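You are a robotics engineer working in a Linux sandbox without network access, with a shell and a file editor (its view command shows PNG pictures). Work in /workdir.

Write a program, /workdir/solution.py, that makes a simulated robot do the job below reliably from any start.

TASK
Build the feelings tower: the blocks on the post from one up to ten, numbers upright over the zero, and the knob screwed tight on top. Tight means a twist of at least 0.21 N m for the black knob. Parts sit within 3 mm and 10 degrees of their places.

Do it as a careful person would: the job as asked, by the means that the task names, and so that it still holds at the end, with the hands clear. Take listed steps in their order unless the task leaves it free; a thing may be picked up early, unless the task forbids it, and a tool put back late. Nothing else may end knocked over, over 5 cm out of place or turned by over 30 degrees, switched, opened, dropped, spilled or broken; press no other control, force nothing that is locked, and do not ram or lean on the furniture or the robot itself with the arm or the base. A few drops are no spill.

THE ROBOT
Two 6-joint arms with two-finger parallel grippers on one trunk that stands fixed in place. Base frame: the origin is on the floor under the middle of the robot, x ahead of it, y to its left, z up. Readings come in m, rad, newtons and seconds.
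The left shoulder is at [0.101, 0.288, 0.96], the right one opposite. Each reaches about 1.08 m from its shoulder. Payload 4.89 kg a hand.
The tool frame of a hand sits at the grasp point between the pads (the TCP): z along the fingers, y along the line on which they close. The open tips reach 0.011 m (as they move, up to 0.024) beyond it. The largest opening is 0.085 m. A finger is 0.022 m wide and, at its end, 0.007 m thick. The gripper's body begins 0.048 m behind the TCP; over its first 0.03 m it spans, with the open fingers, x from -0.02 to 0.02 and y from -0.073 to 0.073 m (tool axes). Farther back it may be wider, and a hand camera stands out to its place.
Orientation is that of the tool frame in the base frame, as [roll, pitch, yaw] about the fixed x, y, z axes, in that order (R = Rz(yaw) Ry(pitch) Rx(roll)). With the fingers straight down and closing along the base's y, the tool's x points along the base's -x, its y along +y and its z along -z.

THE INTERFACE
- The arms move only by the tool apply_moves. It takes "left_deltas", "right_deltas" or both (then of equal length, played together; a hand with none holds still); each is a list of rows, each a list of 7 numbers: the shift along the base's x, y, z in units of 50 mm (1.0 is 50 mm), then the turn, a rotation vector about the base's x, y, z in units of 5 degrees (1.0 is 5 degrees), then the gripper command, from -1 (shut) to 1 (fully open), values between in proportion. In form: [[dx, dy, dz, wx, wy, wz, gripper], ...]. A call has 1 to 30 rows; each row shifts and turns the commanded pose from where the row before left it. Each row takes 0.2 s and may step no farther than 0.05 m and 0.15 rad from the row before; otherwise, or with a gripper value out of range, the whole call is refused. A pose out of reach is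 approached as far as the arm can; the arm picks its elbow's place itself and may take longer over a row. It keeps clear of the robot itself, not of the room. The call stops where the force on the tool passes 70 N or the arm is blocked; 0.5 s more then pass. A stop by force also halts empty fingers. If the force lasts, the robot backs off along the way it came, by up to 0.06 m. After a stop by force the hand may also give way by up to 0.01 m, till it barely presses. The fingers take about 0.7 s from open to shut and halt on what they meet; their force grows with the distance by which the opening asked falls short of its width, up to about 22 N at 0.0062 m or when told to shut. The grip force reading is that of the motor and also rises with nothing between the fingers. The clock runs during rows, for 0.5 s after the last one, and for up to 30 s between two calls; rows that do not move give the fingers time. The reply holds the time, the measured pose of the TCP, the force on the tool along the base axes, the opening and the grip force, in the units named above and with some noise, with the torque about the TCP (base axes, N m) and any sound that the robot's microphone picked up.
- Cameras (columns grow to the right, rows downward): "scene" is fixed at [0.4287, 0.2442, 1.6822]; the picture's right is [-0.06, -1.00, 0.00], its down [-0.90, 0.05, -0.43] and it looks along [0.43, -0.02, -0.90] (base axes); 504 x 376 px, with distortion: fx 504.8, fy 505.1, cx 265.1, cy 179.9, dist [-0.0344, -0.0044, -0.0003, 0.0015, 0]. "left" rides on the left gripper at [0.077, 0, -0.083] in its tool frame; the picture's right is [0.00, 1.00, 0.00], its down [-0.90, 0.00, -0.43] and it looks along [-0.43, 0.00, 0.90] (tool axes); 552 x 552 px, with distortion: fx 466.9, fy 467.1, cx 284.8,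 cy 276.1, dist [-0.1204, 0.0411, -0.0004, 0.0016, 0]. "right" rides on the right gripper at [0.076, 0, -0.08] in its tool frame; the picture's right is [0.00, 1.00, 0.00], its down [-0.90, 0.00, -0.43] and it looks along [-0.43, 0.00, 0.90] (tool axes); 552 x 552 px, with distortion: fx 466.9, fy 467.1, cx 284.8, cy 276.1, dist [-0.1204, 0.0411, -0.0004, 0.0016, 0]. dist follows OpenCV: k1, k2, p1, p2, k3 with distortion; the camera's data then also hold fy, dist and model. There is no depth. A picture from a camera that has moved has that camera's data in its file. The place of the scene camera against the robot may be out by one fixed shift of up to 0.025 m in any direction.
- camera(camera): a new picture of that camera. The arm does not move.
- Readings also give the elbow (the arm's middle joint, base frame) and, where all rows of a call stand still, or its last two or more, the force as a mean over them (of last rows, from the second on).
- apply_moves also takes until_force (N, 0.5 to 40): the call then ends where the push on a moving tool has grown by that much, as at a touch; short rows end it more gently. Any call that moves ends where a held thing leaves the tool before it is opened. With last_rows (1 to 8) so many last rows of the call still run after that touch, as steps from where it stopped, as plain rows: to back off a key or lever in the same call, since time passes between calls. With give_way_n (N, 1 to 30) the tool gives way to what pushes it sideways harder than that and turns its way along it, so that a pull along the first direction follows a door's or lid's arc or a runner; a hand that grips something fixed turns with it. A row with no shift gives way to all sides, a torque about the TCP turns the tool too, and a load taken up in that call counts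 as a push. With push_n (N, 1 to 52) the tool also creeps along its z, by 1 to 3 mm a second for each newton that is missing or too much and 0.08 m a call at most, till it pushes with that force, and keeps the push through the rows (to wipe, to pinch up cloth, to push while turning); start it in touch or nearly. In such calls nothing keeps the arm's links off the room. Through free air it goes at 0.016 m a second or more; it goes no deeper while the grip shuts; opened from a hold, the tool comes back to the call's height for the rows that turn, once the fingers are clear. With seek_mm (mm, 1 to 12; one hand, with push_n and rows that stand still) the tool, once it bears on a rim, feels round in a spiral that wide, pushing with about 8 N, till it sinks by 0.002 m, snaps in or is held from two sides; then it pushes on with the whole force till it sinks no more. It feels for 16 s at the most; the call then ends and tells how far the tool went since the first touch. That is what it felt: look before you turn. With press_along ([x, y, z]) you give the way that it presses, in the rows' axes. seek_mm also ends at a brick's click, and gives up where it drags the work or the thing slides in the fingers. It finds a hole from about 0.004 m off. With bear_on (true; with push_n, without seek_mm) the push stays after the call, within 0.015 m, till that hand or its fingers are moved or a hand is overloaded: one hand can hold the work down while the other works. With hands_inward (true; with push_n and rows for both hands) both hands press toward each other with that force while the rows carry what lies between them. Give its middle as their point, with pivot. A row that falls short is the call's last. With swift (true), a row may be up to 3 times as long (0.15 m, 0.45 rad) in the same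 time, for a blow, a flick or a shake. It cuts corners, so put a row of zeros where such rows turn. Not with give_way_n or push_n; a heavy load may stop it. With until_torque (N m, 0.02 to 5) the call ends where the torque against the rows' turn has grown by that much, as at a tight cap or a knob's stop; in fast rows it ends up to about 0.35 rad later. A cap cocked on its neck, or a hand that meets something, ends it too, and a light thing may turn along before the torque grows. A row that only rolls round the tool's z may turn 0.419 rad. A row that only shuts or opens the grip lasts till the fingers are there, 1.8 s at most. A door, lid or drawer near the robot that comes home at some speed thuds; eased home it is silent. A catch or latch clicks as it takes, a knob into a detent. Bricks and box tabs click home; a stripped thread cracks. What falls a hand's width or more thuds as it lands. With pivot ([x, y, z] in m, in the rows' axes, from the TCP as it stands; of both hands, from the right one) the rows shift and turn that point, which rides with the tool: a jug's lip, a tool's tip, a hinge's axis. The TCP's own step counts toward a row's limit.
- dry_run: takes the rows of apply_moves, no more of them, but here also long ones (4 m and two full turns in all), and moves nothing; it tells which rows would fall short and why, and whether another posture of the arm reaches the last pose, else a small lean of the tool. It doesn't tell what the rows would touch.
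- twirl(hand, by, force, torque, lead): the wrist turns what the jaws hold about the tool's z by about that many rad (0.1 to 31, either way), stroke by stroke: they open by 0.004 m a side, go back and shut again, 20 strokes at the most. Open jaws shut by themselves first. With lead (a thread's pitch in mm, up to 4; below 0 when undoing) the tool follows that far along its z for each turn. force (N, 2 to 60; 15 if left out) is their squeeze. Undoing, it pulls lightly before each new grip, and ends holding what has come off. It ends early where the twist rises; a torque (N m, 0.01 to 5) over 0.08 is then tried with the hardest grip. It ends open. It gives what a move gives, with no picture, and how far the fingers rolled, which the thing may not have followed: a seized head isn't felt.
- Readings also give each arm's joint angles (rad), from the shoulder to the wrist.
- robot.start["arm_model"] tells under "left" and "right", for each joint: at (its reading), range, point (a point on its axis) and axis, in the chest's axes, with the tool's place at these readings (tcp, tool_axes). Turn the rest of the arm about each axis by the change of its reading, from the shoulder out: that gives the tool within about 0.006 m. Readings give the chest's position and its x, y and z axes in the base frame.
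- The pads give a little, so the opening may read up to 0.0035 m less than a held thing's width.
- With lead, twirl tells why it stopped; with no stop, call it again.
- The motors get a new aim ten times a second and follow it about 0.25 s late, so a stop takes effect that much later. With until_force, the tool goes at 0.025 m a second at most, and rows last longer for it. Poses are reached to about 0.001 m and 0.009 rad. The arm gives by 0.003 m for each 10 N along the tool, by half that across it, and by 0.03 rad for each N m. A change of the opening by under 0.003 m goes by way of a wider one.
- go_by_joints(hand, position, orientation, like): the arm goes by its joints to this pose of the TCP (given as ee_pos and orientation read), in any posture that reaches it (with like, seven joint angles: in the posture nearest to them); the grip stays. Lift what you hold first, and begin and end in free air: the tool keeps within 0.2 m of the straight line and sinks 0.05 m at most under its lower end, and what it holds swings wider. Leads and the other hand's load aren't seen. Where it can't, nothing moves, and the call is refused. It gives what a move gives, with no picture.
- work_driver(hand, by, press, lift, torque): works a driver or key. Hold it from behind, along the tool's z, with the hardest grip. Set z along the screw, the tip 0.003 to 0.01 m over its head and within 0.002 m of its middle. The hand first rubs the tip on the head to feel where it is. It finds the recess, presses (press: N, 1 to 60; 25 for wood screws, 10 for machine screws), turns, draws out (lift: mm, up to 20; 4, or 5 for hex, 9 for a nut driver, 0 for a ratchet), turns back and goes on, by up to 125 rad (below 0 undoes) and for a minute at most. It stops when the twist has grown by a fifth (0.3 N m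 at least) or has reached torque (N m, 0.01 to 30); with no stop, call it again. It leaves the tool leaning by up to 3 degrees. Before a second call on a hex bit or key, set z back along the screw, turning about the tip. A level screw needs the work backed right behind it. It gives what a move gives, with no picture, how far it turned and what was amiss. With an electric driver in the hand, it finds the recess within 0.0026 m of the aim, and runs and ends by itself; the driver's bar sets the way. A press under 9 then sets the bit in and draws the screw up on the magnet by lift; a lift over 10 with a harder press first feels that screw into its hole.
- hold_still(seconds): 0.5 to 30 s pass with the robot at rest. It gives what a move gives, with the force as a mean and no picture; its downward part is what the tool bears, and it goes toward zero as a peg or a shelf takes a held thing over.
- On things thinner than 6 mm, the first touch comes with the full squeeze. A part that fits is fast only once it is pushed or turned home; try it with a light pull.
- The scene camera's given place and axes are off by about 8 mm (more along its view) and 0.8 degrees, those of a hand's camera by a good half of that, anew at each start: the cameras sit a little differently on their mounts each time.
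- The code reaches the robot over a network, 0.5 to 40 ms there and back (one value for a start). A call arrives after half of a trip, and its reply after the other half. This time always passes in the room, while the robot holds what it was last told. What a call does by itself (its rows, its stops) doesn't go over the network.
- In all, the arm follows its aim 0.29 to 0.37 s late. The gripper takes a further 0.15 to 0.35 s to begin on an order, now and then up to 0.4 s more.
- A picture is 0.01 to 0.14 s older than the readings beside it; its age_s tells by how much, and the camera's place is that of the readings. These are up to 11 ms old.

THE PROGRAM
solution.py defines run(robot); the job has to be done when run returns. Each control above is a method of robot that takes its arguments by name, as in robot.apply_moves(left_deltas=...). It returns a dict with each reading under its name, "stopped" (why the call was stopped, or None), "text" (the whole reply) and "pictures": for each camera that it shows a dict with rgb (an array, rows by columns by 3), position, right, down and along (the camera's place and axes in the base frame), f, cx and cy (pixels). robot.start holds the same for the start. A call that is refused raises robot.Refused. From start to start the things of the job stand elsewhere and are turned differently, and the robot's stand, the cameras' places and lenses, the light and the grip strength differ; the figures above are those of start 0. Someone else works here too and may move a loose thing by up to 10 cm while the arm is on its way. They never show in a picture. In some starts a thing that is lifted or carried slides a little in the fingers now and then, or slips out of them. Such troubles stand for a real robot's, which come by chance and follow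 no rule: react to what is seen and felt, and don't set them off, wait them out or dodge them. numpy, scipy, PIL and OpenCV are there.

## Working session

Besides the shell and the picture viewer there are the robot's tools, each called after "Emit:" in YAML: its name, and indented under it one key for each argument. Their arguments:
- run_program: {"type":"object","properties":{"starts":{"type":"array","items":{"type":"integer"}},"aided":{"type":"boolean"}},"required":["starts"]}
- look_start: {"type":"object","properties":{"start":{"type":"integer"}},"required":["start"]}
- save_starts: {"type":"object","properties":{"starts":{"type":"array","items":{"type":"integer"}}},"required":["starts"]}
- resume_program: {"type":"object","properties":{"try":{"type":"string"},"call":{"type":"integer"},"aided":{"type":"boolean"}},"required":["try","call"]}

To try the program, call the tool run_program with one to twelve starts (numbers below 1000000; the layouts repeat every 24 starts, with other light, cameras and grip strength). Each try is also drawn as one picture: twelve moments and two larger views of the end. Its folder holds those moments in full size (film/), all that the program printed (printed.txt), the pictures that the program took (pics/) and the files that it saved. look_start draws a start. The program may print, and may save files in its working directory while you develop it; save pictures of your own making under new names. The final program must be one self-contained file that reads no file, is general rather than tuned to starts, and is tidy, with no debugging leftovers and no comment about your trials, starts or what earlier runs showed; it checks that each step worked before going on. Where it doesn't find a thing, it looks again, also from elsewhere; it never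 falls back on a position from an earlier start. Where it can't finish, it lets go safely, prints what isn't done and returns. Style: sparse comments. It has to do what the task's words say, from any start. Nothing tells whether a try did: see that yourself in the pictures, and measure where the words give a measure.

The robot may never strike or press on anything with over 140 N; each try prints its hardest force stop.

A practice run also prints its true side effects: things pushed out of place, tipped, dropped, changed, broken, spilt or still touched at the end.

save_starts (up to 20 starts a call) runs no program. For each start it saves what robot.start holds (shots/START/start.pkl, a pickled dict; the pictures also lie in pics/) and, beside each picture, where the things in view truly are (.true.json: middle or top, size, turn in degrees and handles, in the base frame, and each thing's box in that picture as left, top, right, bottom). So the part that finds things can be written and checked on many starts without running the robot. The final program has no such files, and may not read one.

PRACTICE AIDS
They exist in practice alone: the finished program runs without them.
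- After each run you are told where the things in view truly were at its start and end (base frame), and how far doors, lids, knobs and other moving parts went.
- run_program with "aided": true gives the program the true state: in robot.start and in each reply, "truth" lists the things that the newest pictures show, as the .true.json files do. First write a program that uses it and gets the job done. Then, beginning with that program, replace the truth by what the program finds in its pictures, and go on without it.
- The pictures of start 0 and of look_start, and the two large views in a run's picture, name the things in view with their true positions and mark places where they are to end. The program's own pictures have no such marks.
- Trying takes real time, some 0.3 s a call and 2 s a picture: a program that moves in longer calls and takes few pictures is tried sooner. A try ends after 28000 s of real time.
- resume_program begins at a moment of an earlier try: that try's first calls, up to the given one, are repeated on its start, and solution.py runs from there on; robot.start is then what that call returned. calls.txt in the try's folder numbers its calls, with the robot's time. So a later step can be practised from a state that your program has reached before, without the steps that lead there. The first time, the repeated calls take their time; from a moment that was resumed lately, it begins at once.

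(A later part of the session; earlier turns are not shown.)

```bash
cd /workdir && cat src/a_head.py src/b_see.py
```

```text
"""Builds the feelings tower: ten number blocks on the post, then the knob screwed tight."""
import contextlib
import copy
import heapq
import itertools

import cv2
import numpy as np
from scipy import ndimage
from scipy.spatial.distance import cdist
from scipy.spatial.transform import Rotation

DEG = np.pi / 180
UP = np.array([0.0, 0.0, 1.0])
RANDOM = np.random.default_rng(0)
CORNERS = np.array(list(itertools.product((-1.0, 1.0), repeat=3)))

BLOCK_HUES = (224, 193, 137, 91, 52.5, 40, 24, 7.5, 355.5, 281)
BLOCK_HUE_SPANS = (15, 15, 20, 18, 7, 7, 8, 7, 7, 28)
BLOCK_WIDTH, BLOCK_HEIGHT = 0.038, 0.018
KNOB_RADIUS, KNOB_HEIGHT = 0.0148, 0.0215
BASE_SIZE, BASE_TOP = (0.130, 0.100, 0.021), 0.028
POST_WIDTH, POST_TOP, STUD_TOP = 0.014, 0.207, 0.218
THREAD_LEAD, THREAD_TRAVEL = 0.00125, 0.0075
BEVELS = {"block": 0.0016, "knob": 0.0005, "stand": 0.003}
SPEAKER_SIZE = (0.070, 0.070, 0.125)


class GiveUp(Exception):
    """The job cannot go on."""


class Retry(Exception):
    """A step did not work out and is to be planned anew."""


class Slipped(Exception):
    """The held part has left the fingers."""


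def turn(vector):
    return Rotation.from_rotvec(vector).as_matrix()


def turn_of(matrix):
    return Rotation.from_matrix(matrix).as_rotvec()


def yawed(angle):
    return turn(angle * UP)


def heading(angle):
    return np.array([np.cos(angle), np.sin(angle), 0.0])


def unit(vector):
    return vector / np.linalg.norm(vector)


def first(option):
    return option[0]


def wrap(angle):
    return (angle + np.pi) % (2 * np.pi) - np.pi


class Box:
    def __init__(self, centre, axes, size):
        self.centre = np.array(centre, float)
        self.axes = np.array(axes, float)
        self.half = np.array(size, float) / 2

    @property
    def yaw(self):
        return np.arctan2(self.axes[1, 0], self.axes[0, 0])

    def to_base(self, points):
        return self.centre + points @ self.axes.T

    def distance(self, points):
        over = np.abs((points - self.centre) @ self.axes) - self.half
        return np.linalg.norm(np.maximum(over, 0), axis=-1) + np.minimum(over.max(-1), 0)

    def hides(self, eye, points, margin=0.002):
        start = (eye - self.centre) @ self.axes
        ray = (points - eye) @ self.axes
        ray[np.abs(ray) < 1e-9] = 1e-9
        ends = np.array([(side * (self.half + margin) - start) / ray for side in (-1, 1)])
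        enter, leave = ends.min(0).max(-1), ends.max(0).min(-1)
        return (enter < leave) & (leave > 0) & (enter < 0.99)


class Part(Box):
    """A block (1 to 10), the "knob" or the wooden base of the "stand"."""

    def __init__(self, name):
        self.name = name
        self.is_block = isinstance(name, int)
        if self.is_block:
            size = (0.037 + 0.003 * name, BLOCK_WIDTH, BLOCK_HEIGHT)
        else:
            size = BASE_SIZE if name == "stand" else (2 * KNOB_RADIUS, 2 * KNOB_RADIUS, KNOB_HEIGHT)
        super().__init__(np.zeros(3), np.eye(3), size)
        self.shape = CORNERS * self.half
        if name == "knob":
            self.shape = np.array([(r * heading(a) + z * UP) * self.half for a in np.arange(0, 360, 15) * DEG
                                   for r, z in ((1, -1), (1, 0.72), (0.83, 1))])

    def __str__(self):
        return f"block {self.name}" if self.is_block else f"the {self.name}"

    def at(self, centre, axes=None):
        part = copy.copy(self)
        part.centre = np.array(centre, float)
        part.axes = np.array(self.axes if axes is None else axes)
        return part

    def offset(self, other):
        return float(np.abs(self.to_base(self.shape) - other.to_base(self.shape)).max())

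    def rise(self):
        """Height of the centre over what the part lies on."""
        if self.name == "stand":
            return BASE_TOP - self.half[2]
        return -(self.shape @ self.axes[2]).min()

    def lies_flat(self):
        return np.abs(self.axes[2]).max() > 0.9999

    def resting_axes(self):
        sides = [np.eye(3), turn([np.pi / 2, 0, 0]), turn([0, np.pi / 2, 0])]
        return sides[:3 if self.is_block else 2 if self.name == "knob" else 1]


def leaning_card(foot, yaw):
    """The room taken by a sheet that leans back on its prop, from the middle of its lower edge."""
    axes = yawed(yaw) @ turn([0, 20 * DEG, 0])
    return Box(foot + axes @ [0.098, 0, 0.14], axes, (0.2, 0.46, 0.34))


# ---------------------------------------------------------------- seeing

class Picture:
    """A white-balanced picture; mount is the shared correction of its camera's place."""

    def __init__(self, data, mount, gain, blockers=()):
        self.raw = data["rgb"]
        self.mount = mount
        self.blockers = list(blockers)
        self.glare = 0.0
        self.given_eye = np.array(data["position"], float)
        self.given_axes = Rotation.from_matrix(
            np.array([data["right"], data["down"], data["along"]], float).T).as_matrix()
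        self.focal = np.array([data["f"], data.get("fy", data["f"])])
        self.middle = np.array([data["cx"], data["cy"]])
        self.dist = np.array(data.get("dist", np.zeros(5)), float)
        self.balance(gain)

    def balance(self, gain):
        self.rgb = (self.raw * gain).astype(np.float32)
        self.map_key = self.map = None

    @property
    def eye(self):
        return self.given_eye + self.given_axes @ self.mount[:3]

    @property
    def axes(self):
        return self.given_axes @ turn(self.mount[3:])

    def project(self, points):
        local = (points - self.eye) @ self.axes
        depth = np.maximum(local[..., 2], 1e-4)
        x, y = local[..., 0] / depth, local[..., 1] / depth
        k1, k2, p1, p2, k3 = self.dist
        r = x * x + y * y
        bounded = np.minimum(r, 1.2)
        scale = 1 + bounded * (k1 + bounded * (k2 + bounded * k3))
        bent = np.stack([x * scale + 2 * p1 * x * y + p2 * (r + 2 * x * x),
                         y * scale + 2 * p2 * x * y + p1 * (r + 2 * y * y)], -1)
        return np.where(r[..., None] < 4, bent * self.focal + self.middle, -1e3)

    def shows(self, points, others=(), border=5):
        pixels = self.project(points)
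        shown = ((pixels > border) & (pixels < np.array(self.raw.shape[1::-1]) - 1 - border)).all(-1)
        for box in [*self.blockers, *others]:
            shown[shown] = ~box.hides(self.eye, points[shown])
        return shown

    def sample(self, pixels):
        pixels = pixels.astype(np.float32)
        return cv2.remap(self.rgb, pixels[..., 0], pixels[..., 1], cv2.INTER_LINEAR,
                         borderMode=cv2.BORDER_REPLICATE)

    def table_map(self, height):
        """The picture laid onto the level plane at that height, and where it is valid."""
        if self.map_key != (height, *self.mount):
            points = map_point(np.moveaxis(np.indices(MAP_SHAPE), 0, -1), height)
            valid = self.shows(points[::4, ::4].copy()).astype(np.uint8)
            valid = cv2.erode(valid, np.ones((2, 2), np.uint8)).repeat(4, 0).repeat(4, 1)
            self.map_key, self.map = (height, *self.mount), (self.sample(self.project(points)), valid > 0)
        return self.map


MAP_ORIGIN, MAP_CELL, MAP_SHAPE = np.array([0.52, -0.26]), 0.0015, (440, 760)


def map_point(cells, height):
    flat = MAP_ORIGIN + np.asarray(cells) * MAP_CELL
    return np.concatenate([flat, np.full(flat.shape[:-1] + (1,), height)], -1)


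def map_cell(points, eye, height):
    """Where points seen from eye fall on the map at that height."""
    reach = (height - eye[2]) / np.minimum(points[..., 2:] - eye[2], -1e-3)
    return (eye[:2] + (points[..., :2] - eye[:2]) * reach - MAP_ORIGIN) / MAP_CELL


def white_gain(images):
    """Channel gains that make the table grey and of a set brightness."""
    pixels = np.concatenate([image[:image.shape[0] * 3 // 5:3, ::3].reshape(-1, 3) for image in images])
    logs = np.log(pixels[(pixels.min(1) > 25) & (pixels.max(1) < 240)].astype(float))
    cast = logs - logs.mean(1, keepdims=True)
    middle = np.median(cast, 0)
    for spread in (0.15, 0.08):
        near = np.abs(cast - middle).max(1) < spread
        middle = np.median(cast[near], 0)
    return 100 / np.exp(middle + np.median(logs[near].mean(1)))


def ramp(value, low, high):
    return np.clip((value - low) / (high - low), 0, 1)


def colour_of(name, rgb, glare=0.0):
    """How well each pixel fits the colour of a block or of the stand's wood, from 0 to 1.

    Glare is what the colour still counts where it is washed out."""
    hsv = cv2.cvtColor(rgb.reshape(1, -1, 3), cv2.COLOR_RGB2HSV).reshape(rgb.shape)
    hue, saturation, value = np.moveaxis(hsv, -1, 0)
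    if name == "stand":
        wanted, span = 31, 13
        strong = ramp(saturation, 0.14, 0.3) * (1 - ramp(saturation, 0.6, 0.72))
    else:
        wanted, span = BLOCK_HUES[name - 1], BLOCK_HUE_SPANS[name - 1]
        least = 0.53 if name in (6, 7) else 0.36 if name in (5, 8, 9) else 0.25
        strong = ramp(saturation, least - 0.07, least + 0.07)
    off = np.abs((hue - wanted + 180) % 360 - 180)
    fitting = strong * (1 - ramp(off, 0.8 * span, 1.3 * span)) * ramp(saturation * value, 3, 8)
    if not glare:
        return fitting
    washed_out = ramp(saturation, 0.12, 0.24) * (1 - ramp(off, 22, 33)) * ramp(saturation * value, 1.5, 4)
    return (1 - glare) * fitting + glare * washed_out


def greyness(rgb):
    """How free of colour each pixel is, from 0 to 1."""
    return 1 - ramp(np.ptp(rgb, axis=-1) / (4 + 0.2 * rgb.max(-1)), 0.8, 1.2)


def outline(part, picture, spacing):
    """Points on the part's silhouette (in its own axes) and the outward normals in the picture."""
    bevel = BEVELS.get(part.name, BEVELS["block"])
    core = part.shape * (1 - bevel / part.half)
    local = (part.to_base(core) - picture.eye) @ picture.axes
    if local[:, 2].min() < 0.02:
        return np.zeros((0, 3)), np.zeros((0, 2))
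    flat = (local[:, :2] / local[:, 2:] * picture.focal).astype(np.float32)
    ring = cv2.convexHull(flat, returnPoints=False)[:, 0]
    eye = (picture.eye - part.centre) @ part.axes
    points, alongs = [np.zeros((0, 3))], [np.zeros((0, 3))]
    for a, b in zip(ring, np.roll(ring, -1)):
        edge, ray = core[b] - core[a], (core[a] + core[b]) / 2 - eye
        out = np.cross(edge, ray)
        out /= np.linalg.norm(out)
        cut = 0.0
        if part.name != "knob":
            # A face that shows only as a sliver blurs into the edge behind it.
            facing = (np.abs(edge) < 1e-9) & (eye * np.sign(core[a]) > part.half - bevel)
            shown = np.abs(2 * part.half * out)[(np.abs(edge) < 1e-9) & ~facing].sum()
            if shown * picture.focal[0] / np.linalg.norm(ray) < 4.5:
                continue
            cut = (0.005 if part.name == "stand" else 0.0015) / np.linalg.norm(edge)
        count = int(np.clip(np.linalg.norm(flat[b] - flat[a]) * (1 - 2 * cut) / spacing + 0.7, 0, 40))
        shares = cut + (1 - 2 * cut) * (np.arange(count) + 0.5) / max(count, 1)
        points.append(core[a] + shares[:, None] * edge + bevel * out)
        alongs.append(np.tile(edge * 0.01, (count, 1)))
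    points, along = np.concatenate(points), np.concatenate(alongs)
    along = picture.project(part.to_base(points + along)) - picture.project(part.to_base(points))
    along /= np.linalg.norm(along, axis=1, keepdims=True) + 1e-12
    return points, along[:, ::-1] * [1, -1]


class Sighting:
    """The edges of a part that a picture shows within reach pixels of where they are expected."""

    def __init__(self, part, picture, reach, others=()):
        self.picture = picture
        points, normals = outline(part, picture, 3.0)
        shown = picture.shows(part.to_base(points), [box for box in others if box is not part])
        self.in_view = shown.mean() if len(points) >= 12 else 0.0
        self.expected = int(shown.sum())
        self.points, self.normals = points[shown], normals[shown]
        self.pixels = picture.project(part.to_base(self.points))
        if self.expected:
            self._measure(part, reach)

    def _measure(self, part, reach):
        steps = np.arange(-reach - 4, reach + 4.1, 0.5)
        line = self.pixels[:, None] + steps[:, None] * self.normals[:, None]
        side = self.normals[:, None, ::-1] * [1, -1]
        rgb = sum(self.picture.sample(line + k * side) for k in (-1, 0, 1)) / 3
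        knob = part.name == "knob"
        signal = -np.log(rgb.mean(-1) + 4) if knob else colour_of(part.name, rgb, self.picture.glare)
        drop = ndimage.correlate1d(signal, np.r_[np.ones(5), 0, -np.ones(5)] / 5, axis=1)[:, 8:-8]
        liked = np.minimum(drop, 0.9) + 0.05 * drop - 0.15 * np.abs(steps[8:-8]) / reach
        best = liked.argmax(1)
        rows = np.arange(len(best))
        contrast = drop[rows, best]
        window = rgb[rows[:, None], best[:, None] + np.arange(2, 15)]
        if not knob:
            window = window - 0.7 * window.mean(-1, keepdims=True)
        inner, outer = window[:, :3].mean(1, keepdims=True), window[:, -3:].mean(1, keepdims=True)
        share = ((window - outer) * (inner - outer)).sum(-1) / (((inner - outer) ** 2).sum(-1) + 1e-6)
        shift = 0.5 * (share[:, 2:-2].sum(1) - 4.5)
        good = (np.abs(shift) < 2) & ((contrast > 0.12) & (greyness(inner[:, 0]) > 0.5) if knob else contrast > 0.4)
        self.pixels = (self.pixels + (steps[8 + best] + shift)[:, None] * self.normals)[good]
        self.points, self.normals = self.points[good], self.normals[good]

    def misses(self, part):
        return ((self.picture.project(part.to_base(self.points)) - self.pixels) * self.normals).sum(1)

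    def tolerance(self, part):
        return 1.0 + 0.0004 * self.picture.focal[0] / np.linalg.norm(part.centre - self.picture.eye)

    def hits(self, part):
        return int((np.abs(self.misses(part)) < self.tolerance(part)).sum())

    def equations(self, part, softness):
        """Weighted misses and their slopes for a shift and turn of the part and of the camera."""
        picture, points = self.picture, part.to_base(self.points)
        here = picture.project(points)
        slope = np.stack([((picture.project(points + 1e-5 * axis) - here) * self.normals).sum(1) / 1e-5
                          for axis in np.eye(3)], 1)
        misses = ((here - self.pixels) * self.normals).sum(1)
        weight = (1 + (misses / softness) ** 2) ** -0.5 * min(1.0, (40 / max(len(points), 1)) ** 0.5)
        own = np.hstack([slope, np.cross(points - part.centre, slope)])
        camera = -np.hstack([slope @ picture.axes, np.cross(points - picture.eye, slope) @ picture.axes])
        return weight * misses, weight[:, None] * own, weight[:, None] * camera


ON_TABLE = np.eye(6)[:, [0, 1, 5]]
FREE = np.eye(6)


def nudge(part, step):
    part.centre = part.centre + step[:3]
    part.axes = turn(step[3:]) @ part.axes


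def fit(part, pictures, freedom=ON_TABLE, reaches=(8, 4, 2), others=()):
    """Moves the part onto its edges; gives the share of the expected edge points that fit."""
    damping = freedom.T @ np.diag([1e4] * 3 + [20.0] * 3) @ freedom
    for reach in reaches:
        sightings = [Sighting(part, picture, reach, others) for picture in pictures]
        sightings = [s for s in sightings if s.in_view > 0.2]
        if sum(len(s.points) for s in sightings) < 10:
            return 0.0, sightings
        for softness in (reach / 2, reach / 4, 0.6):
            misses, slopes, _ = map(np.concatenate, zip(*[s.equations(part, softness) for s in sightings]))
            slopes = slopes @ freedom
            nudge(part, freedom @ np.linalg.solve(slopes.T @ slopes + damping, -slopes.T @ misses))
    return sum(s.hits(part) for s in sightings) / sum(s.expected for s in sightings), sightings


def calibrate(mount, table, tracks):
    """Adjusts a camera's mount, the table's height and the parts to all (part, sightings)."""
    size = 7 + 3 * len(tracks)
    prior = np.array([1e4] * 3 + [2e3] * 3 + [1e3] + [1e2, 1e2, 1.0] * len(tracks))
    for softness in (8, 4, 2, 1, 0.6, 0.6):
        normal, pull = np.diag(prior), np.zeros(size)
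        pull[:6] = -prior[:6] * mount
        for i, (part, sightings) in enumerate(tracks):
            index = np.r_[:7, 7 + 3 * i:10 + 3 * i]
            for sighting in sightings:
                misses, own, camera = sighting.equations(part, softness)
                slopes = np.hstack([camera, own[:, [2, 0, 1, 5]]])
                normal[np.ix_(index, index)] += slopes.T @ slopes
                pull[index] -= slopes.T @ misses
        step = np.linalg.solve(normal, pull)
        mount += step[:6]
        table += step[6]
        for i, (part, _) in enumerate(tracks):
            nudge(part, ON_TABLE @ step[7 + 3 * i:10 + 3 * i] + step[6] * FREE[2])
    return table


def likeness(name, picture, height):
    """A map of how much each cell looks like the part."""
    rgb, valid = picture.table_map(height)
    if name != "knob":
        return colour_of(name, rgb) * valid
    grey = cv2.GaussianBlur(np.log(rgb.max(-1) + 4), (0, 0), 1)
    around = cv2.morphologyEx(grey, cv2.MORPH_CLOSE, cv2.getStructuringElement(cv2.MORPH_ELLIPSE, (33, 33)))
    return ramp(around - grey, 0.15, 0.5) * greyness(cv2.GaussianBlur(rgb, (0, 0), 1.5)) * valid


def guesses(name, picture, table, any_side=False):
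    """Poses on the table at which the part's silhouette covers a patch of its colour."""
    model = Part(name)
    height = table + model.rise()
    like, valid = likeness(name, picture, height), picture.table_map(height)[1]
    cell = 3 if name == "stand" else 1
    votes = ((2 * like - 0.8) * valid).astype(np.float32)[::cell, ::cell]
    across = 2 * model.half[1] / MAP_CELL / cell
    pad = int(4 * np.linalg.norm(model.half) / MAP_CELL / cell)
    padded = np.pad(votes, pad)
    density = cv2.blur(like.astype(np.float32)[::cell, ::cell], (int(across), int(across)))
    found = []
    for _ in range(6 if name == "knob" else 3):
        peak = np.array(np.unravel_index(density.argmax(), density.shape))
        if density.max() < 0.3:
            break
        cv2.circle(density, peak[::-1].tolist(), int(1.3 * across), 0, -1)
        patch = padded[peak[0]:peak[0] + 2 * pad, peak[1]:peak[1] + 2 * pad]
        for side in model.resting_axes()[:3 if any_side else 1]:
            best = None
            for yaw in np.arange(0, 180, 180 if name == "knob" and side[2, 2] > 0.9 else 7.5) * DEG:
                part = model.at(map_point(peak * cell, 0), yawed(yaw) @ side)
                part.centre[2] = table + part.rise()
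                ring = map_cell(part.to_base(part.shape), picture.eye, height) / cell
                low = np.floor(ring.min(0))
                stamp = np.zeros(np.minimum(np.ceil(ring.max(0) - low) + 1, 2 * pad).astype(int), np.float32)
                cv2.fillConvexPoly(stamp, cv2.convexHull(((ring - low)[:, ::-1] * 16).astype(np.int32)), 1, shift=4)
                cover = cv2.matchTemplate(patch, stamp, cv2.TM_CCORR)
                if best is None or cover.max() > best[0]:
                    place = np.array(np.unravel_index(cover.argmax(), cover.shape)) + peak - pad
                    part.centre[:2] += (place - low) * cell * MAP_CELL
                    best = cover.max(), cover.max() / max(stamp.sum(), 1), part
            if best[1] > 0.3:
                found.append(best[2])
    return found


def tumbled(part, pictures, table):
    """Poses in every turn at the point near the part where the pictures agree on its colour."""
    heights = table + np.arange(0.01, 0.06, 0.008)
    cells = map_point(np.moveaxis(np.indices(MAP_SHAPE), 0, -1), part.centre[2])
    near = np.linalg.norm(cells - part.centre, axis=-1) < 0.08
    density = np.array([near * sum(cv2.GaussianBlur(likeness(part.name, picture, height), (0, 0), 8)
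                                   for picture in pictures) for height in heights])
    level, *cell = np.unravel_index(density.argmax(), density.shape)
    turns = Rotation.random(80 if part.is_block else 25, RANDOM).as_matrix()
    return [part.at(map_point(cell, heights[level]), axes) for axes in turns]


def track_of(name, pictures, table):
    """The part and its sightings in the pictures of a camera that is not yet calibrated, or None."""
    found = []
    for picture in pictures:
        for part in guesses(name, picture, table):
            share, sightings = fit(part, [picture])
            if share > 0.6 and sightings[0].in_view > 0.6:
                found.append((share, part, picture))
    if not found:
        return None
    groups = [[b for b in found if np.linalg.norm(a[1].centre - b[1].centre) < 0.025] for a in found]
    group = max(groups, key=lambda members: sum(member[0] ** 3 for member in members))
    best = max(group, key=lambda member: member[0])[1]
    fits = [fit(best.at(part.centre), [picture]) for _, part, picture in group]
    return best, [sighting for share, sightings in fits if share > 0.6 for sighting in sightings]


def ink(part, picture, middle, along, across, others=()):
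    """Amount of print on a patch of a face (own axes; along x across points out), None if unseen."""
    normal = part.axes @ np.cross(along, across)
    view = picture.eye - part.to_base(middle)
    facing = normal @ view / np.linalg.norm(normal) / np.linalg.norm(view)
    detail = facing * picture.focal[0] / np.linalg.norm(view) * 0.001
    u, v = (np.linspace(-1, 1, int(2 * np.linalg.norm(axis) / 0.0005) + 1) for axis in (along, across))
    points = part.to_base(middle + u[:, None, None] * along + v[None, :, None] * across)
    others = [box for box in others if box is not part]
    if detail < 0.55 or picture.shows(points[::3, ::3].copy(), others).mean() < 0.85:
        return None
    grey = np.log(picture.sample(picture.project(points)).mean(-1) + 4)
    kernel = np.ones((9, 9), np.uint8)
    dark = part.name in (4, 5, 6, 7, "stand")
    strokes = cv2.morphologyEx(grey, cv2.MORPH_BLACKHAT if dark else cv2.MORPH_TOPHAT, kernel)
    return float(np.sort(strokes.ravel())[-strokes.size // 4:].mean()), detail


def prints_of(part):
    """The patches that carry print: (middle, along, across) in the part's own axes."""
    (x, y, z), (ex, ey, ez) = part.half, np.eye(3)
    if part.name == "stand":
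        return [(np.array([0, -0.035, z]), 0.045 * ex, 0.006 * ey)]
    return [(np.array([x - 0.0068, 0.0085 - y, z]), 0.005 * ex, 0.0065 * ey),
            (np.array([0, -y, 0]), 0.006 * ex, 0.007 * ez)]


def read_print(part, pictures, others=()):
    """Turns the part, among the poses that look alike, so that its print is where it is seen.

    Gives the lead of the best pose over the next one."""
    flips = [np.eye(3), np.diag([-1.0, -1, 1])]
    if part.is_block:
        flips += [flip @ np.diag([1.0, -1, -1]) for flip in flips]
    if part.name == 1:
        flips += [flip @ yawed(np.pi / 2) for flip in flips]
    scores = []
    for flip in flips:
        trial, score = part.at(part.centre, part.axes @ flip), 0.0
        for patch in prints_of(part):
            seen = [ink(trial, picture, *patch, [b for b in others if b is not part]) for picture in pictures]
            seen = np.array([s for s in seen if s])
            if len(seen):
                score += np.average(np.clip(seen[:, 0] / 0.16 - 1, -1, 1), weights=seen[:, 1] ** 2)
        scores.append(score)
    scores[0] += 0.05
    order = np.argsort(-np.array(scores))
    part.axes = part.axes @ flips[order[0]]
    return scores[order[0]] - scores[order[1]]


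def log_slopes(picture, height, axis, gap):
    """Step of each colour's logarithm across gap cells of a map, zero where it is not valid."""
    rgb, valid = picture.table_map(height)
    logs = cv2.GaussianBlur(np.log(rgb + 4), (0, 0), 0.7)
    valid = ndimage.minimum_filter(valid, 2 * gap + 3, mode="constant")
    return (np.roll(logs, -gap, axis) - np.roll(logs, gap, axis)) * valid[..., None]


def find_wall(pictures, table):
    """The y of the table's left edge, where the wall stands."""
    score = np.zeros(MAP_SHAPE[1])
    rows = slice(*((np.array([0.62, 1.0]) - MAP_ORIGIN[0]) / MAP_CELL).astype(int))
    for picture in pictures:
        slopes = log_slopes(picture, table, 1, 1)[rows]
        sharp = slopes - (np.roll(slopes, 3, 1) + np.roll(slopes, -3, 1)) / 2
        tint = sharp[..., 1] - sharp[..., ::2].mean(-1)
        for signal, cap in ((sharp.mean(-1), 0.06), (tint, 0.02)):
            pieces = np.clip(signal, -cap, cap)[:240].reshape(6, 40, -1).mean(1) / cap
            score += np.abs(pieces).mean(0) ** 2
    ys = MAP_ORIGIN[1] + np.arange(MAP_SHAPE[1]) * MAP_CELL
    score[ys < 0.5] = 0
    return ys[score.argmax()]


def find_speaker(pictures, table):
    """The tall white box beside the work, by the four edges of its top."""
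    half = int(round(SPEAKER_SIZE[0] / 2 / MAP_CELL))
    edges = np.zeros((4,) + MAP_SHAPE)
    for picture in pictures:
        for axis in (0, 1):
            step = np.clip(log_slopes(picture, table + SPEAKER_SIZE[2], axis, 2).mean(-1), -0.3, 0.3)
            step = ndimage.uniform_filter1d(step, 2 * half - 6, axis=1 - axis)
            edges[2 * axis] += np.roll(step, half, axis)
            edges[2 * axis + 1] -= np.roll(step, -half, axis)
    score = edges.mean(0) + edges.min(0)
    cell = np.unravel_index(score.argmax(), MAP_SHAPE)
    return Box(map_point(cell, table + SPEAKER_SIZE[2] / 2), np.eye(3), SPEAKER_SIZE)


def find_sheet(pictures, table):
    """The instruction sheet that leans behind the work, by its bright lower edge."""
    step = sum(np.clip(log_slopes(picture, table, 0, 3).mean(-1), -0.1, 0.25) for picture in pictures)
    rows, columns = np.indices(MAP_SHAPE).astype(np.float32)
    length, best = int(0.42 / MAP_CELL), (-np.inf,)
    for slant in np.arange(-0.3, 0.3, 0.01):
        sheared = cv2.remap(step, columns, rows + np.float32(slant) * (columns - MAP_SHAPE[1] / 2), cv2.INTER_LINEAR)
        score = ndimage.uniform_filter1d(sheared, length, axis=1, mode="constant")
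        score[:int((0.92 - MAP_ORIGIN[0]) / MAP_CELL)] = 0
        best = max(best, (score.max(), slant, *np.unravel_index(score.argmax(), MAP_SHAPE)))
    _, slant, row, column = best
    foot = map_point([row + slant * (column - MAP_SHAPE[1] / 2), column], table)
    return leaning_card(foot, -np.arctan(slant))
```

Emit:
run_program:
  starts: [72,73,74,77,78,80]

```text
start 72: the program ran to its end; ended at 676 s after 304 calls; force stops 0; side effects: none; picture: runs/028_start72/film.png
truly, at the start (base frame, m): tower stand middle [0.808, 0.182, 0.839], turned -97.0 degrees; number one block middle [0.936, 0.284, 0.739], turned -110.0 degrees; number two block middle [0.872, 0.45, 0.739], turned 70.0 degrees; number three block middle [0.701, 0.428, 0.739], turned -34.0 degrees; number four block middle [0.649, 0.096, 0.739], turned -75.0 degrees; number five block middle [0.706, 0.332, 0.739], turned -66.0 degrees; number six block middle [0.891, 0.042, 0.739], turned 107.0 degrees; number seven block middle [0.685, 0.229, 0.739], turned 22.0 degrees; number eight block middle [0.784, 0.011, 0.739], turned 96.0 degrees; number nine block middle [0.825, 0.334, 0.739], turned 129.0 degrees; number ten block middle [0.718, -0.011, 0.739], turned -87.0 degrees; black knob middle [0.918, 0.11, 0.741], turned 51.0 degrees; door lever middle [0.439, 0.616, 1.021], turned to -0.0 degrees (shut 0.0, open 40.0); blue plug middle [0.646, -0.178, 0.737], turned 0.0 degrees; green plug middle [0.68, -0.102, 0.737], turned 0.0 degrees; white plug middle [0.714, -0.178, 0.737], turned 0.0 degrees
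truly, at the end (base frame, m): tower stand middle [0.807, 0.183, 0.839], turned -98.0 degrees; number one block middle [0.807, 0.183, 0.767], turned -97.0 degrees; number two block middle [0.807, 0.184, 0.785], turned -98.0 degrees; number three block middle [0.807, 0.183, 0.803], turned -98.0 degrees; number four block middle [0.807, 0.184, 0.821], turned -98.0 degrees; number five block middle [0.807, 0.183, 0.839], turned -97.0 degrees; number six block middle [0.806, 0.183, 0.857], turned -98.0 degrees; number seven block middle [0.806, 0.183, 0.875], turned -98.0 degrees; number eight block middle [0.807, 0.183, 0.893], turned -98.0 degrees; number nine block middle [0.807, 0.183, 0.911], turned -98.0 degrees; number ten block middle [0.806, 0.183, 0.929], turned -97.0 degrees; black knob middle [0.807, 0.183, 0.948], turned 16.0 degrees; door lever middle [0.439, 0.616, 1.021], turned to -0.0 degrees (shut 0.0, open 40.0); blue plug middle [0.646, -0.178, 0.737], turned 0.0 degrees
truly, parts that move: door lever turns from 0 (shut) to 40 (open) degrees: -0 at the start, -0 to -0 on the way, -0 at the end; door turns from 0 (shut) to 100 (open) degrees: 0 at the start, 0 to 0 on the way, 0 at the end
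Trying again: block 5 lies otherwise than thought
Trying again: block 5 lies otherwise than thought
The tower is built and the knob is tight.

start 73: the program ran to its end; ended at 697 s after 325 calls; force stops 0; side effects: none; picture: runs/028_start73/film.png
truly, at the start (base frame, m): tower stand middle [0.837, 0.175, 0.839], turned -178.0 degrees; number one block middle [0.806, 0.06, 0.739], turned -95.0 degrees; number two block middle [0.753, 0.401, 0.739], turned 179.0 degrees; number three block middle [0.71, 0.529, 0.739], turned 167.0 degrees; number four block middle [0.713, 0.151, 0.739], turned -27.0 degrees; number five block middle [0.913, 0.27, 0.739], turned -15.0 degrees; number six block middle [0.893, 0.07, 0.739], turned -174.0 degrees; number seven block middle [0.826, 0.405, 0.739], turned -103.0 degrees; number eight block middle [0.669, 0.262, 0.739], turned 95.0 degrees; number nine block middle [0.748, 0.313, 0.739], turned 156.0 degrees; number ten block middle [0.732, 0.053, 0.739], turned 2.0 degrees; black knob middle [0.91, 0.377, 0.741], turned -106.0 degrees; blue plug middle [0.646, -0.128, 0.737], turned 0.0 degrees; green plug middle [0.68, -0.052, 0.737], turned 0.0 degrees; white plug middle [0.714, -0.128, 0.737], turned 0.0 degrees; red plug middle [0.748, -0.052, 0.737], turned 0.0 degrees
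truly, at the end (base frame, m): tower stand middle [0.837, 0.175, 0.839], turned -178.0 degrees; number one block middle [0.838, 0.176, 0.767], turned -178.0 degrees; number two block middle [0.837, 0.175, 0.785], turned -178.0 degrees; number three block middle [0.837, 0.175, 0.803], turned -178.0 degrees; number four block middle [0.837, 0.175, 0.821], turned -178.0 degrees; number five block middle [0.837, 0.176, 0.839], turned -178.0 degrees; number six block middle [0.838, 0.176, 0.857], turned -178.0 degrees; number seven block middle [0.838, 0.176, 0.875], turned -178.0 degrees; number eight block middle [0.837, 0.175, 0.893], turned -178.0 degrees; number nine block middle [0.838, 0.175, 0.911], turned -178.0 degrees; number ten block middle [0.837, 0.176, 0.929], turned -178.0 degrees; black knob middle [0.837, 0.175, 0.948], turned -134.0 degrees; blue plug middle [0.646, -0.128, 0.737], turned 0.0 degrees
truly, parts that move: door turns from 0 (shut) to 100 (open) degrees: 0 at the start, 0 to 0 on the way, 0 at the end
Trying again: the knob slipped from the fingers
The tower is built and the knob is tight.

start 74: the program ran to its end; ended at 723 s after 339 calls; force stops 0; side effects: none; picture: runs/028_start74/film.png
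truly, at the start (base frame, m): tower stand middle [0.806, 0.146, 0.839], turned 4.0 degrees; number one block middle [0.93, 0.068, 0.739], turned 65.0 degrees; number two block middle [0.653, 0.245, 0.739], turned 161.0 degrees; number three block middle [0.9, 0.288, 0.739], turned 80.0 degrees; number four block middle [0.821, -0.007, 0.739], turned -13.0 degrees; number five block middle [0.802, 0.392, 0.739], turned -154.0 degrees; number six block middle [0.689, 0.131, 0.739], turned -150.0 degrees; number seven block middle [0.707, 0.372, 0.739], turned 149.0 degrees; number eight block middle [0.956, 0.173, 0.739], turned -86.0 degrees; number nine block middle [0.745, 0.271, 0.739], turned 26.0 degrees; number ten block middle [0.661, 0.008, 0.739], turned 170.0 degrees; black knob middle [0.825, 0.27, 0.741], turned -72.0 degrees; green plug middle [0.68, -0.102, 0.737], turned 0.0 degrees; blue plug middle [0.646, -0.178, 0.737], turned 0.0 degrees; red plug middle [0.748, -0.102, 0.737], turned 0.0 degrees; white plug middle [0.714, -0.178, 0.737], turned 0.0 degrees
truly, at the end (base frame, m): tower stand middle [0.807, 0.145, 0.839], turned 1.0 degrees; number one block middle [0.807, 0.145, 0.767], turned 1.0 degrees; number two block middle [0.807, 0.145, 0.785], turned 1.0 degrees; number three block middle [0.808, 0.145, 0.803], turned 2.0 degrees; number four block middle [0.807, 0.145, 0.821], turned 1.0 degrees; number five block middle [0.807, 0.145, 0.839], turned 1.0 degrees; number six block middle [0.807, 0.145, 0.857], turned 1.0 degrees; number seven block middle [0.807, 0.145, 0.875], turned 1.0 degrees; number eight block middle [0.808, 0.145, 0.893], turned 1.0 degrees; number nine block middle [0.807, 0.145, 0.911], turned 1.0 degrees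; number ten block middle [0.807, 0.145, 0.929], turned 1.0 degrees; black knob middle [0.807, 0.145, 0.948], turned -101.0 degrees; blue plug middle [0.646, -0.178, 0.737], turned 0.0 degrees
truly, parts that move: door turns from 0 (shut) to 100 (open) degrees: 0 at the start, 0 to 0 on the way, 0 at the end
The tower is built and the knob is tight.

start 77: the program ran to its end; ended at 743 s after 335 calls; force stops 0; side effects: none; picture: runs/028_start77/film.png
truly, at the start (base frame, m): tower stand middle [0.824, 0.22, 0.839], turned -80.0 degrees; number one block middle [0.813, 0.054, 0.739], turned -57.0 degrees; number two block middle [0.732, 0.509, 0.739], turned -104.0 degrees; number three block middle [0.883, 0.39, 0.739], turned 96.0 degrees; number four block middle [0.931, 0.289, 0.739], turned -164.0 degrees; number five block middle [0.704, 0.336, 0.739], turned 129.0 degrees; number six block middle [0.678, 0.178, 0.739], turned -93.0 degrees; number seven block middle [0.64, 0.259, 0.739], turned -91.0 degrees; number eight block middle [0.971, 0.15, 0.739], turned 87.0 degrees; number nine block middle [0.774, 0.421, 0.739], turned 97.0 degrees; number ten block middle [0.648, 0.045, 0.739], turned 8.0 degrees; black knob middle [0.637, 0.327, 0.741], turned -70.0 degrees; door lever middle [0.439, 0.666, 1.021], turned to -0.0 degrees (shut 0.0, open 40.0); green plug middle [0.68, -0.052, 0.737], turned 0.0 degrees; blue plug middle [0.646, -0.128, 0.737], turned 0.0 degrees; white plug middle [0.714, -0.128, 0.737], turned 0.0 degrees
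truly, at the end (base frame, m): tower stand middle [0.824, 0.22, 0.839], turned -80.0 degrees; number one block middle [0.824, 0.22, 0.767], turned -80.0 degrees; number two block middle [0.823, 0.22, 0.785], turned -80.0 degrees; number three block middle [0.824, 0.22, 0.803], turned -80.0 degrees; number four block middle [0.824, 0.22, 0.821], turned -81.0 degrees; number five block middle [0.824, 0.22, 0.839], turned -80.0 degrees; number six block middle [0.824, 0.22, 0.857], turned -80.0 degrees; number seven block middle [0.824, 0.22, 0.875], turned -80.0 degrees; number eight block middle [0.824, 0.22, 0.893], turned -81.0 degrees; number nine block middle [0.824, 0.22, 0.911], turned -81.0 degrees; number ten block middle [0.824, 0.22, 0.929], turned -81.0 degrees; black knob middle [0.824, 0.22, 0.948], turned -96.0 degrees; blue plug middle [0.646, -0.128, 0.737], turned 0.0 degrees
truly, parts that move: door lever turns from 0 (shut) to 40 (open) degrees: -0 at the start, -0 to -0 on the way, -0 at the end; door turns from 0 (shut) to 100 (open) degrees: 0 at the start, 0 to 0 on the way, 0 at the end
Trying again: block 8 lies otherwise than thought
The tower is built and the knob is tight.

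start 78: the program ran to its end; ended at 777 s after 358 calls; force stops 0; side effects: none; picture: runs/028_start78/film.png
truly, at the start (base frame, m): tower stand middle [0.805, 0.16, 0.839], turned -90.0 degrees; number one block middle [0.901, 0.233, 0.739], turned 74.0 degrees; number two block middle [0.706, 0.204, 0.739], turned -141.0 degrees; number three block middle [0.885, 0.34, 0.739], turned -96.0 degrees; number four block middle [0.657, 0.332, 0.739], turned 12.0 degrees; number five block middle [0.802, 0.332, 0.739], turned -111.0 degrees; number six block middle [0.809, 0.032, 0.739], turned 5.0 degrees; number seven block middle [0.663, 0.427, 0.739], turned -107.0 degrees; number eight block middle [0.641, 0.139, 0.739], turned 90.0 degrees; number nine block middle [0.859, 0.457, 0.739], turned -103.0 degrees; number ten block middle [0.682, 0.009, 0.739], turned -85.0 degrees; black knob middle [0.738, 0.277, 0.741], turned 107.0 degrees; green plug middle [0.68, -0.102, 0.737], turned 0.0 degrees; blue plug middle [0.646, -0.178, 0.737], turned 0.0 degrees; white plug middle [0.714, -0.178, 0.737], turned 0.0 degrees; red plug middle [0.748, -0.102, 0.737], turned 0.0 degrees
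truly, at the end (base frame, m): tower stand middle [0.805, 0.16, 0.839], turned -90.0 degrees; number one block middle [0.805, 0.16, 0.767], turned -90.0 degrees; number two block middle [0.805, 0.16, 0.785], turned -90.0 degrees; number three block middle [0.805, 0.16, 0.803], turned -90.0 degrees; number four block middle [0.806, 0.16, 0.821], turned -90.0 degrees; number five block middle [0.806, 0.16, 0.839], turned -90.0 degrees; number six block middle [0.806, 0.16, 0.857], turned -90.0 degrees; number seven block middle [0.805, 0.16, 0.875], turned -90.0 degrees; number eight block middle [0.806, 0.16, 0.893], turned -90.0 degrees; number nine block middle [0.805, 0.16, 0.911], turned -90.0 degrees; number ten block middle [0.805, 0.16, 0.929], turned -90.0 degrees; black knob middle [0.805, 0.16, 0.948], turned -79.0 degrees; blue plug middle [0.646, -0.178, 0.737], turned 0.0 degrees
truly, parts that move: door turns from 0 (shut) to 100 (open) degrees: 0 at the start, 0 to 0 on the way, 0 at the end
Trying again: block 8 slipped from the fingers
Trying again: block 8 lies otherwise than thought
Trying again: block 8 lies otherwise than thought
The tower is built and the knob is tight.

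start 80: the program ran to its end; ended at 775 s after 372 calls; force stops 0; side effects: none; picture: runs/028_start80/film.png
truly, at the start (base frame, m): tower stand middle [0.798, 0.215, 0.839], turned -87.0 degrees; number one block middle [0.917, 0.073, 0.739], turned 101.0 degrees; number two block middle [0.937, 0.227, 0.739], turned -38.0 degrees; number three block middle [0.752, 0.394, 0.739], turned -89.0 degrees; number four block middle [0.633, 0.133, 0.739], turned 90.0 degrees; number five block middle [0.855, 0.37, 0.739], turned -16.0 degrees; number six block middle [0.706, 0.182, 0.739], turned 82.0 degrees; number seven block middle [0.683, 0.303, 0.739], turned 94.0 degrees; number eight block middle [0.77, 0.056, 0.739], turned 56.0 degrees; number nine block middle [0.926, 0.355, 0.739], turned 86.0 degrees; number ten block middle [0.668, 0.032, 0.739], turned -23.0 degrees; black knob middle [0.859, 0.09, 0.741], turned 89.0 degrees; green plug middle [0.68, -0.052, 0.737], turned 0.0 degrees; door middle [0.15, 0.666, 0.999], turned to 0.0 degrees (shut 0.0, open 100.0); blue plug middle [0.646, -0.128, 0.737], turned 0.0 degrees; white plug middle [0.714, -0.128, 0.737], turned 0.0 degrees
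truly, at the end (base frame, m): tower stand middle [0.798, 0.215, 0.839], turned -88.0 degrees; number one block middle [0.798, 0.215, 0.767], turned -87.0 degrees; number two block middle [0.798, 0.215, 0.785], turned -87.0 degrees; number three block middle [0.798, 0.215, 0.803], turned -88.0 degrees; number four block middle [0.798, 0.216, 0.821], turned -88.0 degrees; number five block middle [0.798, 0.216, 0.839], turned -88.0 degrees; number six block middle [0.798, 0.215, 0.857], turned -88.0 degrees; number seven block middle [0.798, 0.215, 0.875], turned -88.0 degrees; number eight block middle [0.799, 0.215, 0.893], turned -88.0 degrees; number nine block middle [0.798, 0.215, 0.911], turned -88.0 degrees; number ten block middle [0.798, 0.215, 0.929], turned -88.0 degrees; black knob middle [0.798, 0.215, 0.948], turned 83.0 degrees; blue plug middle [0.646, -0.128, 0.737], turned 0.0 degrees
truly, parts that move: door turns from 0 (shut) to 100 (open) degrees: 0 at the start, 0 to 0 on the way, 0 at the end
The tower is built and the knob is tight.
```

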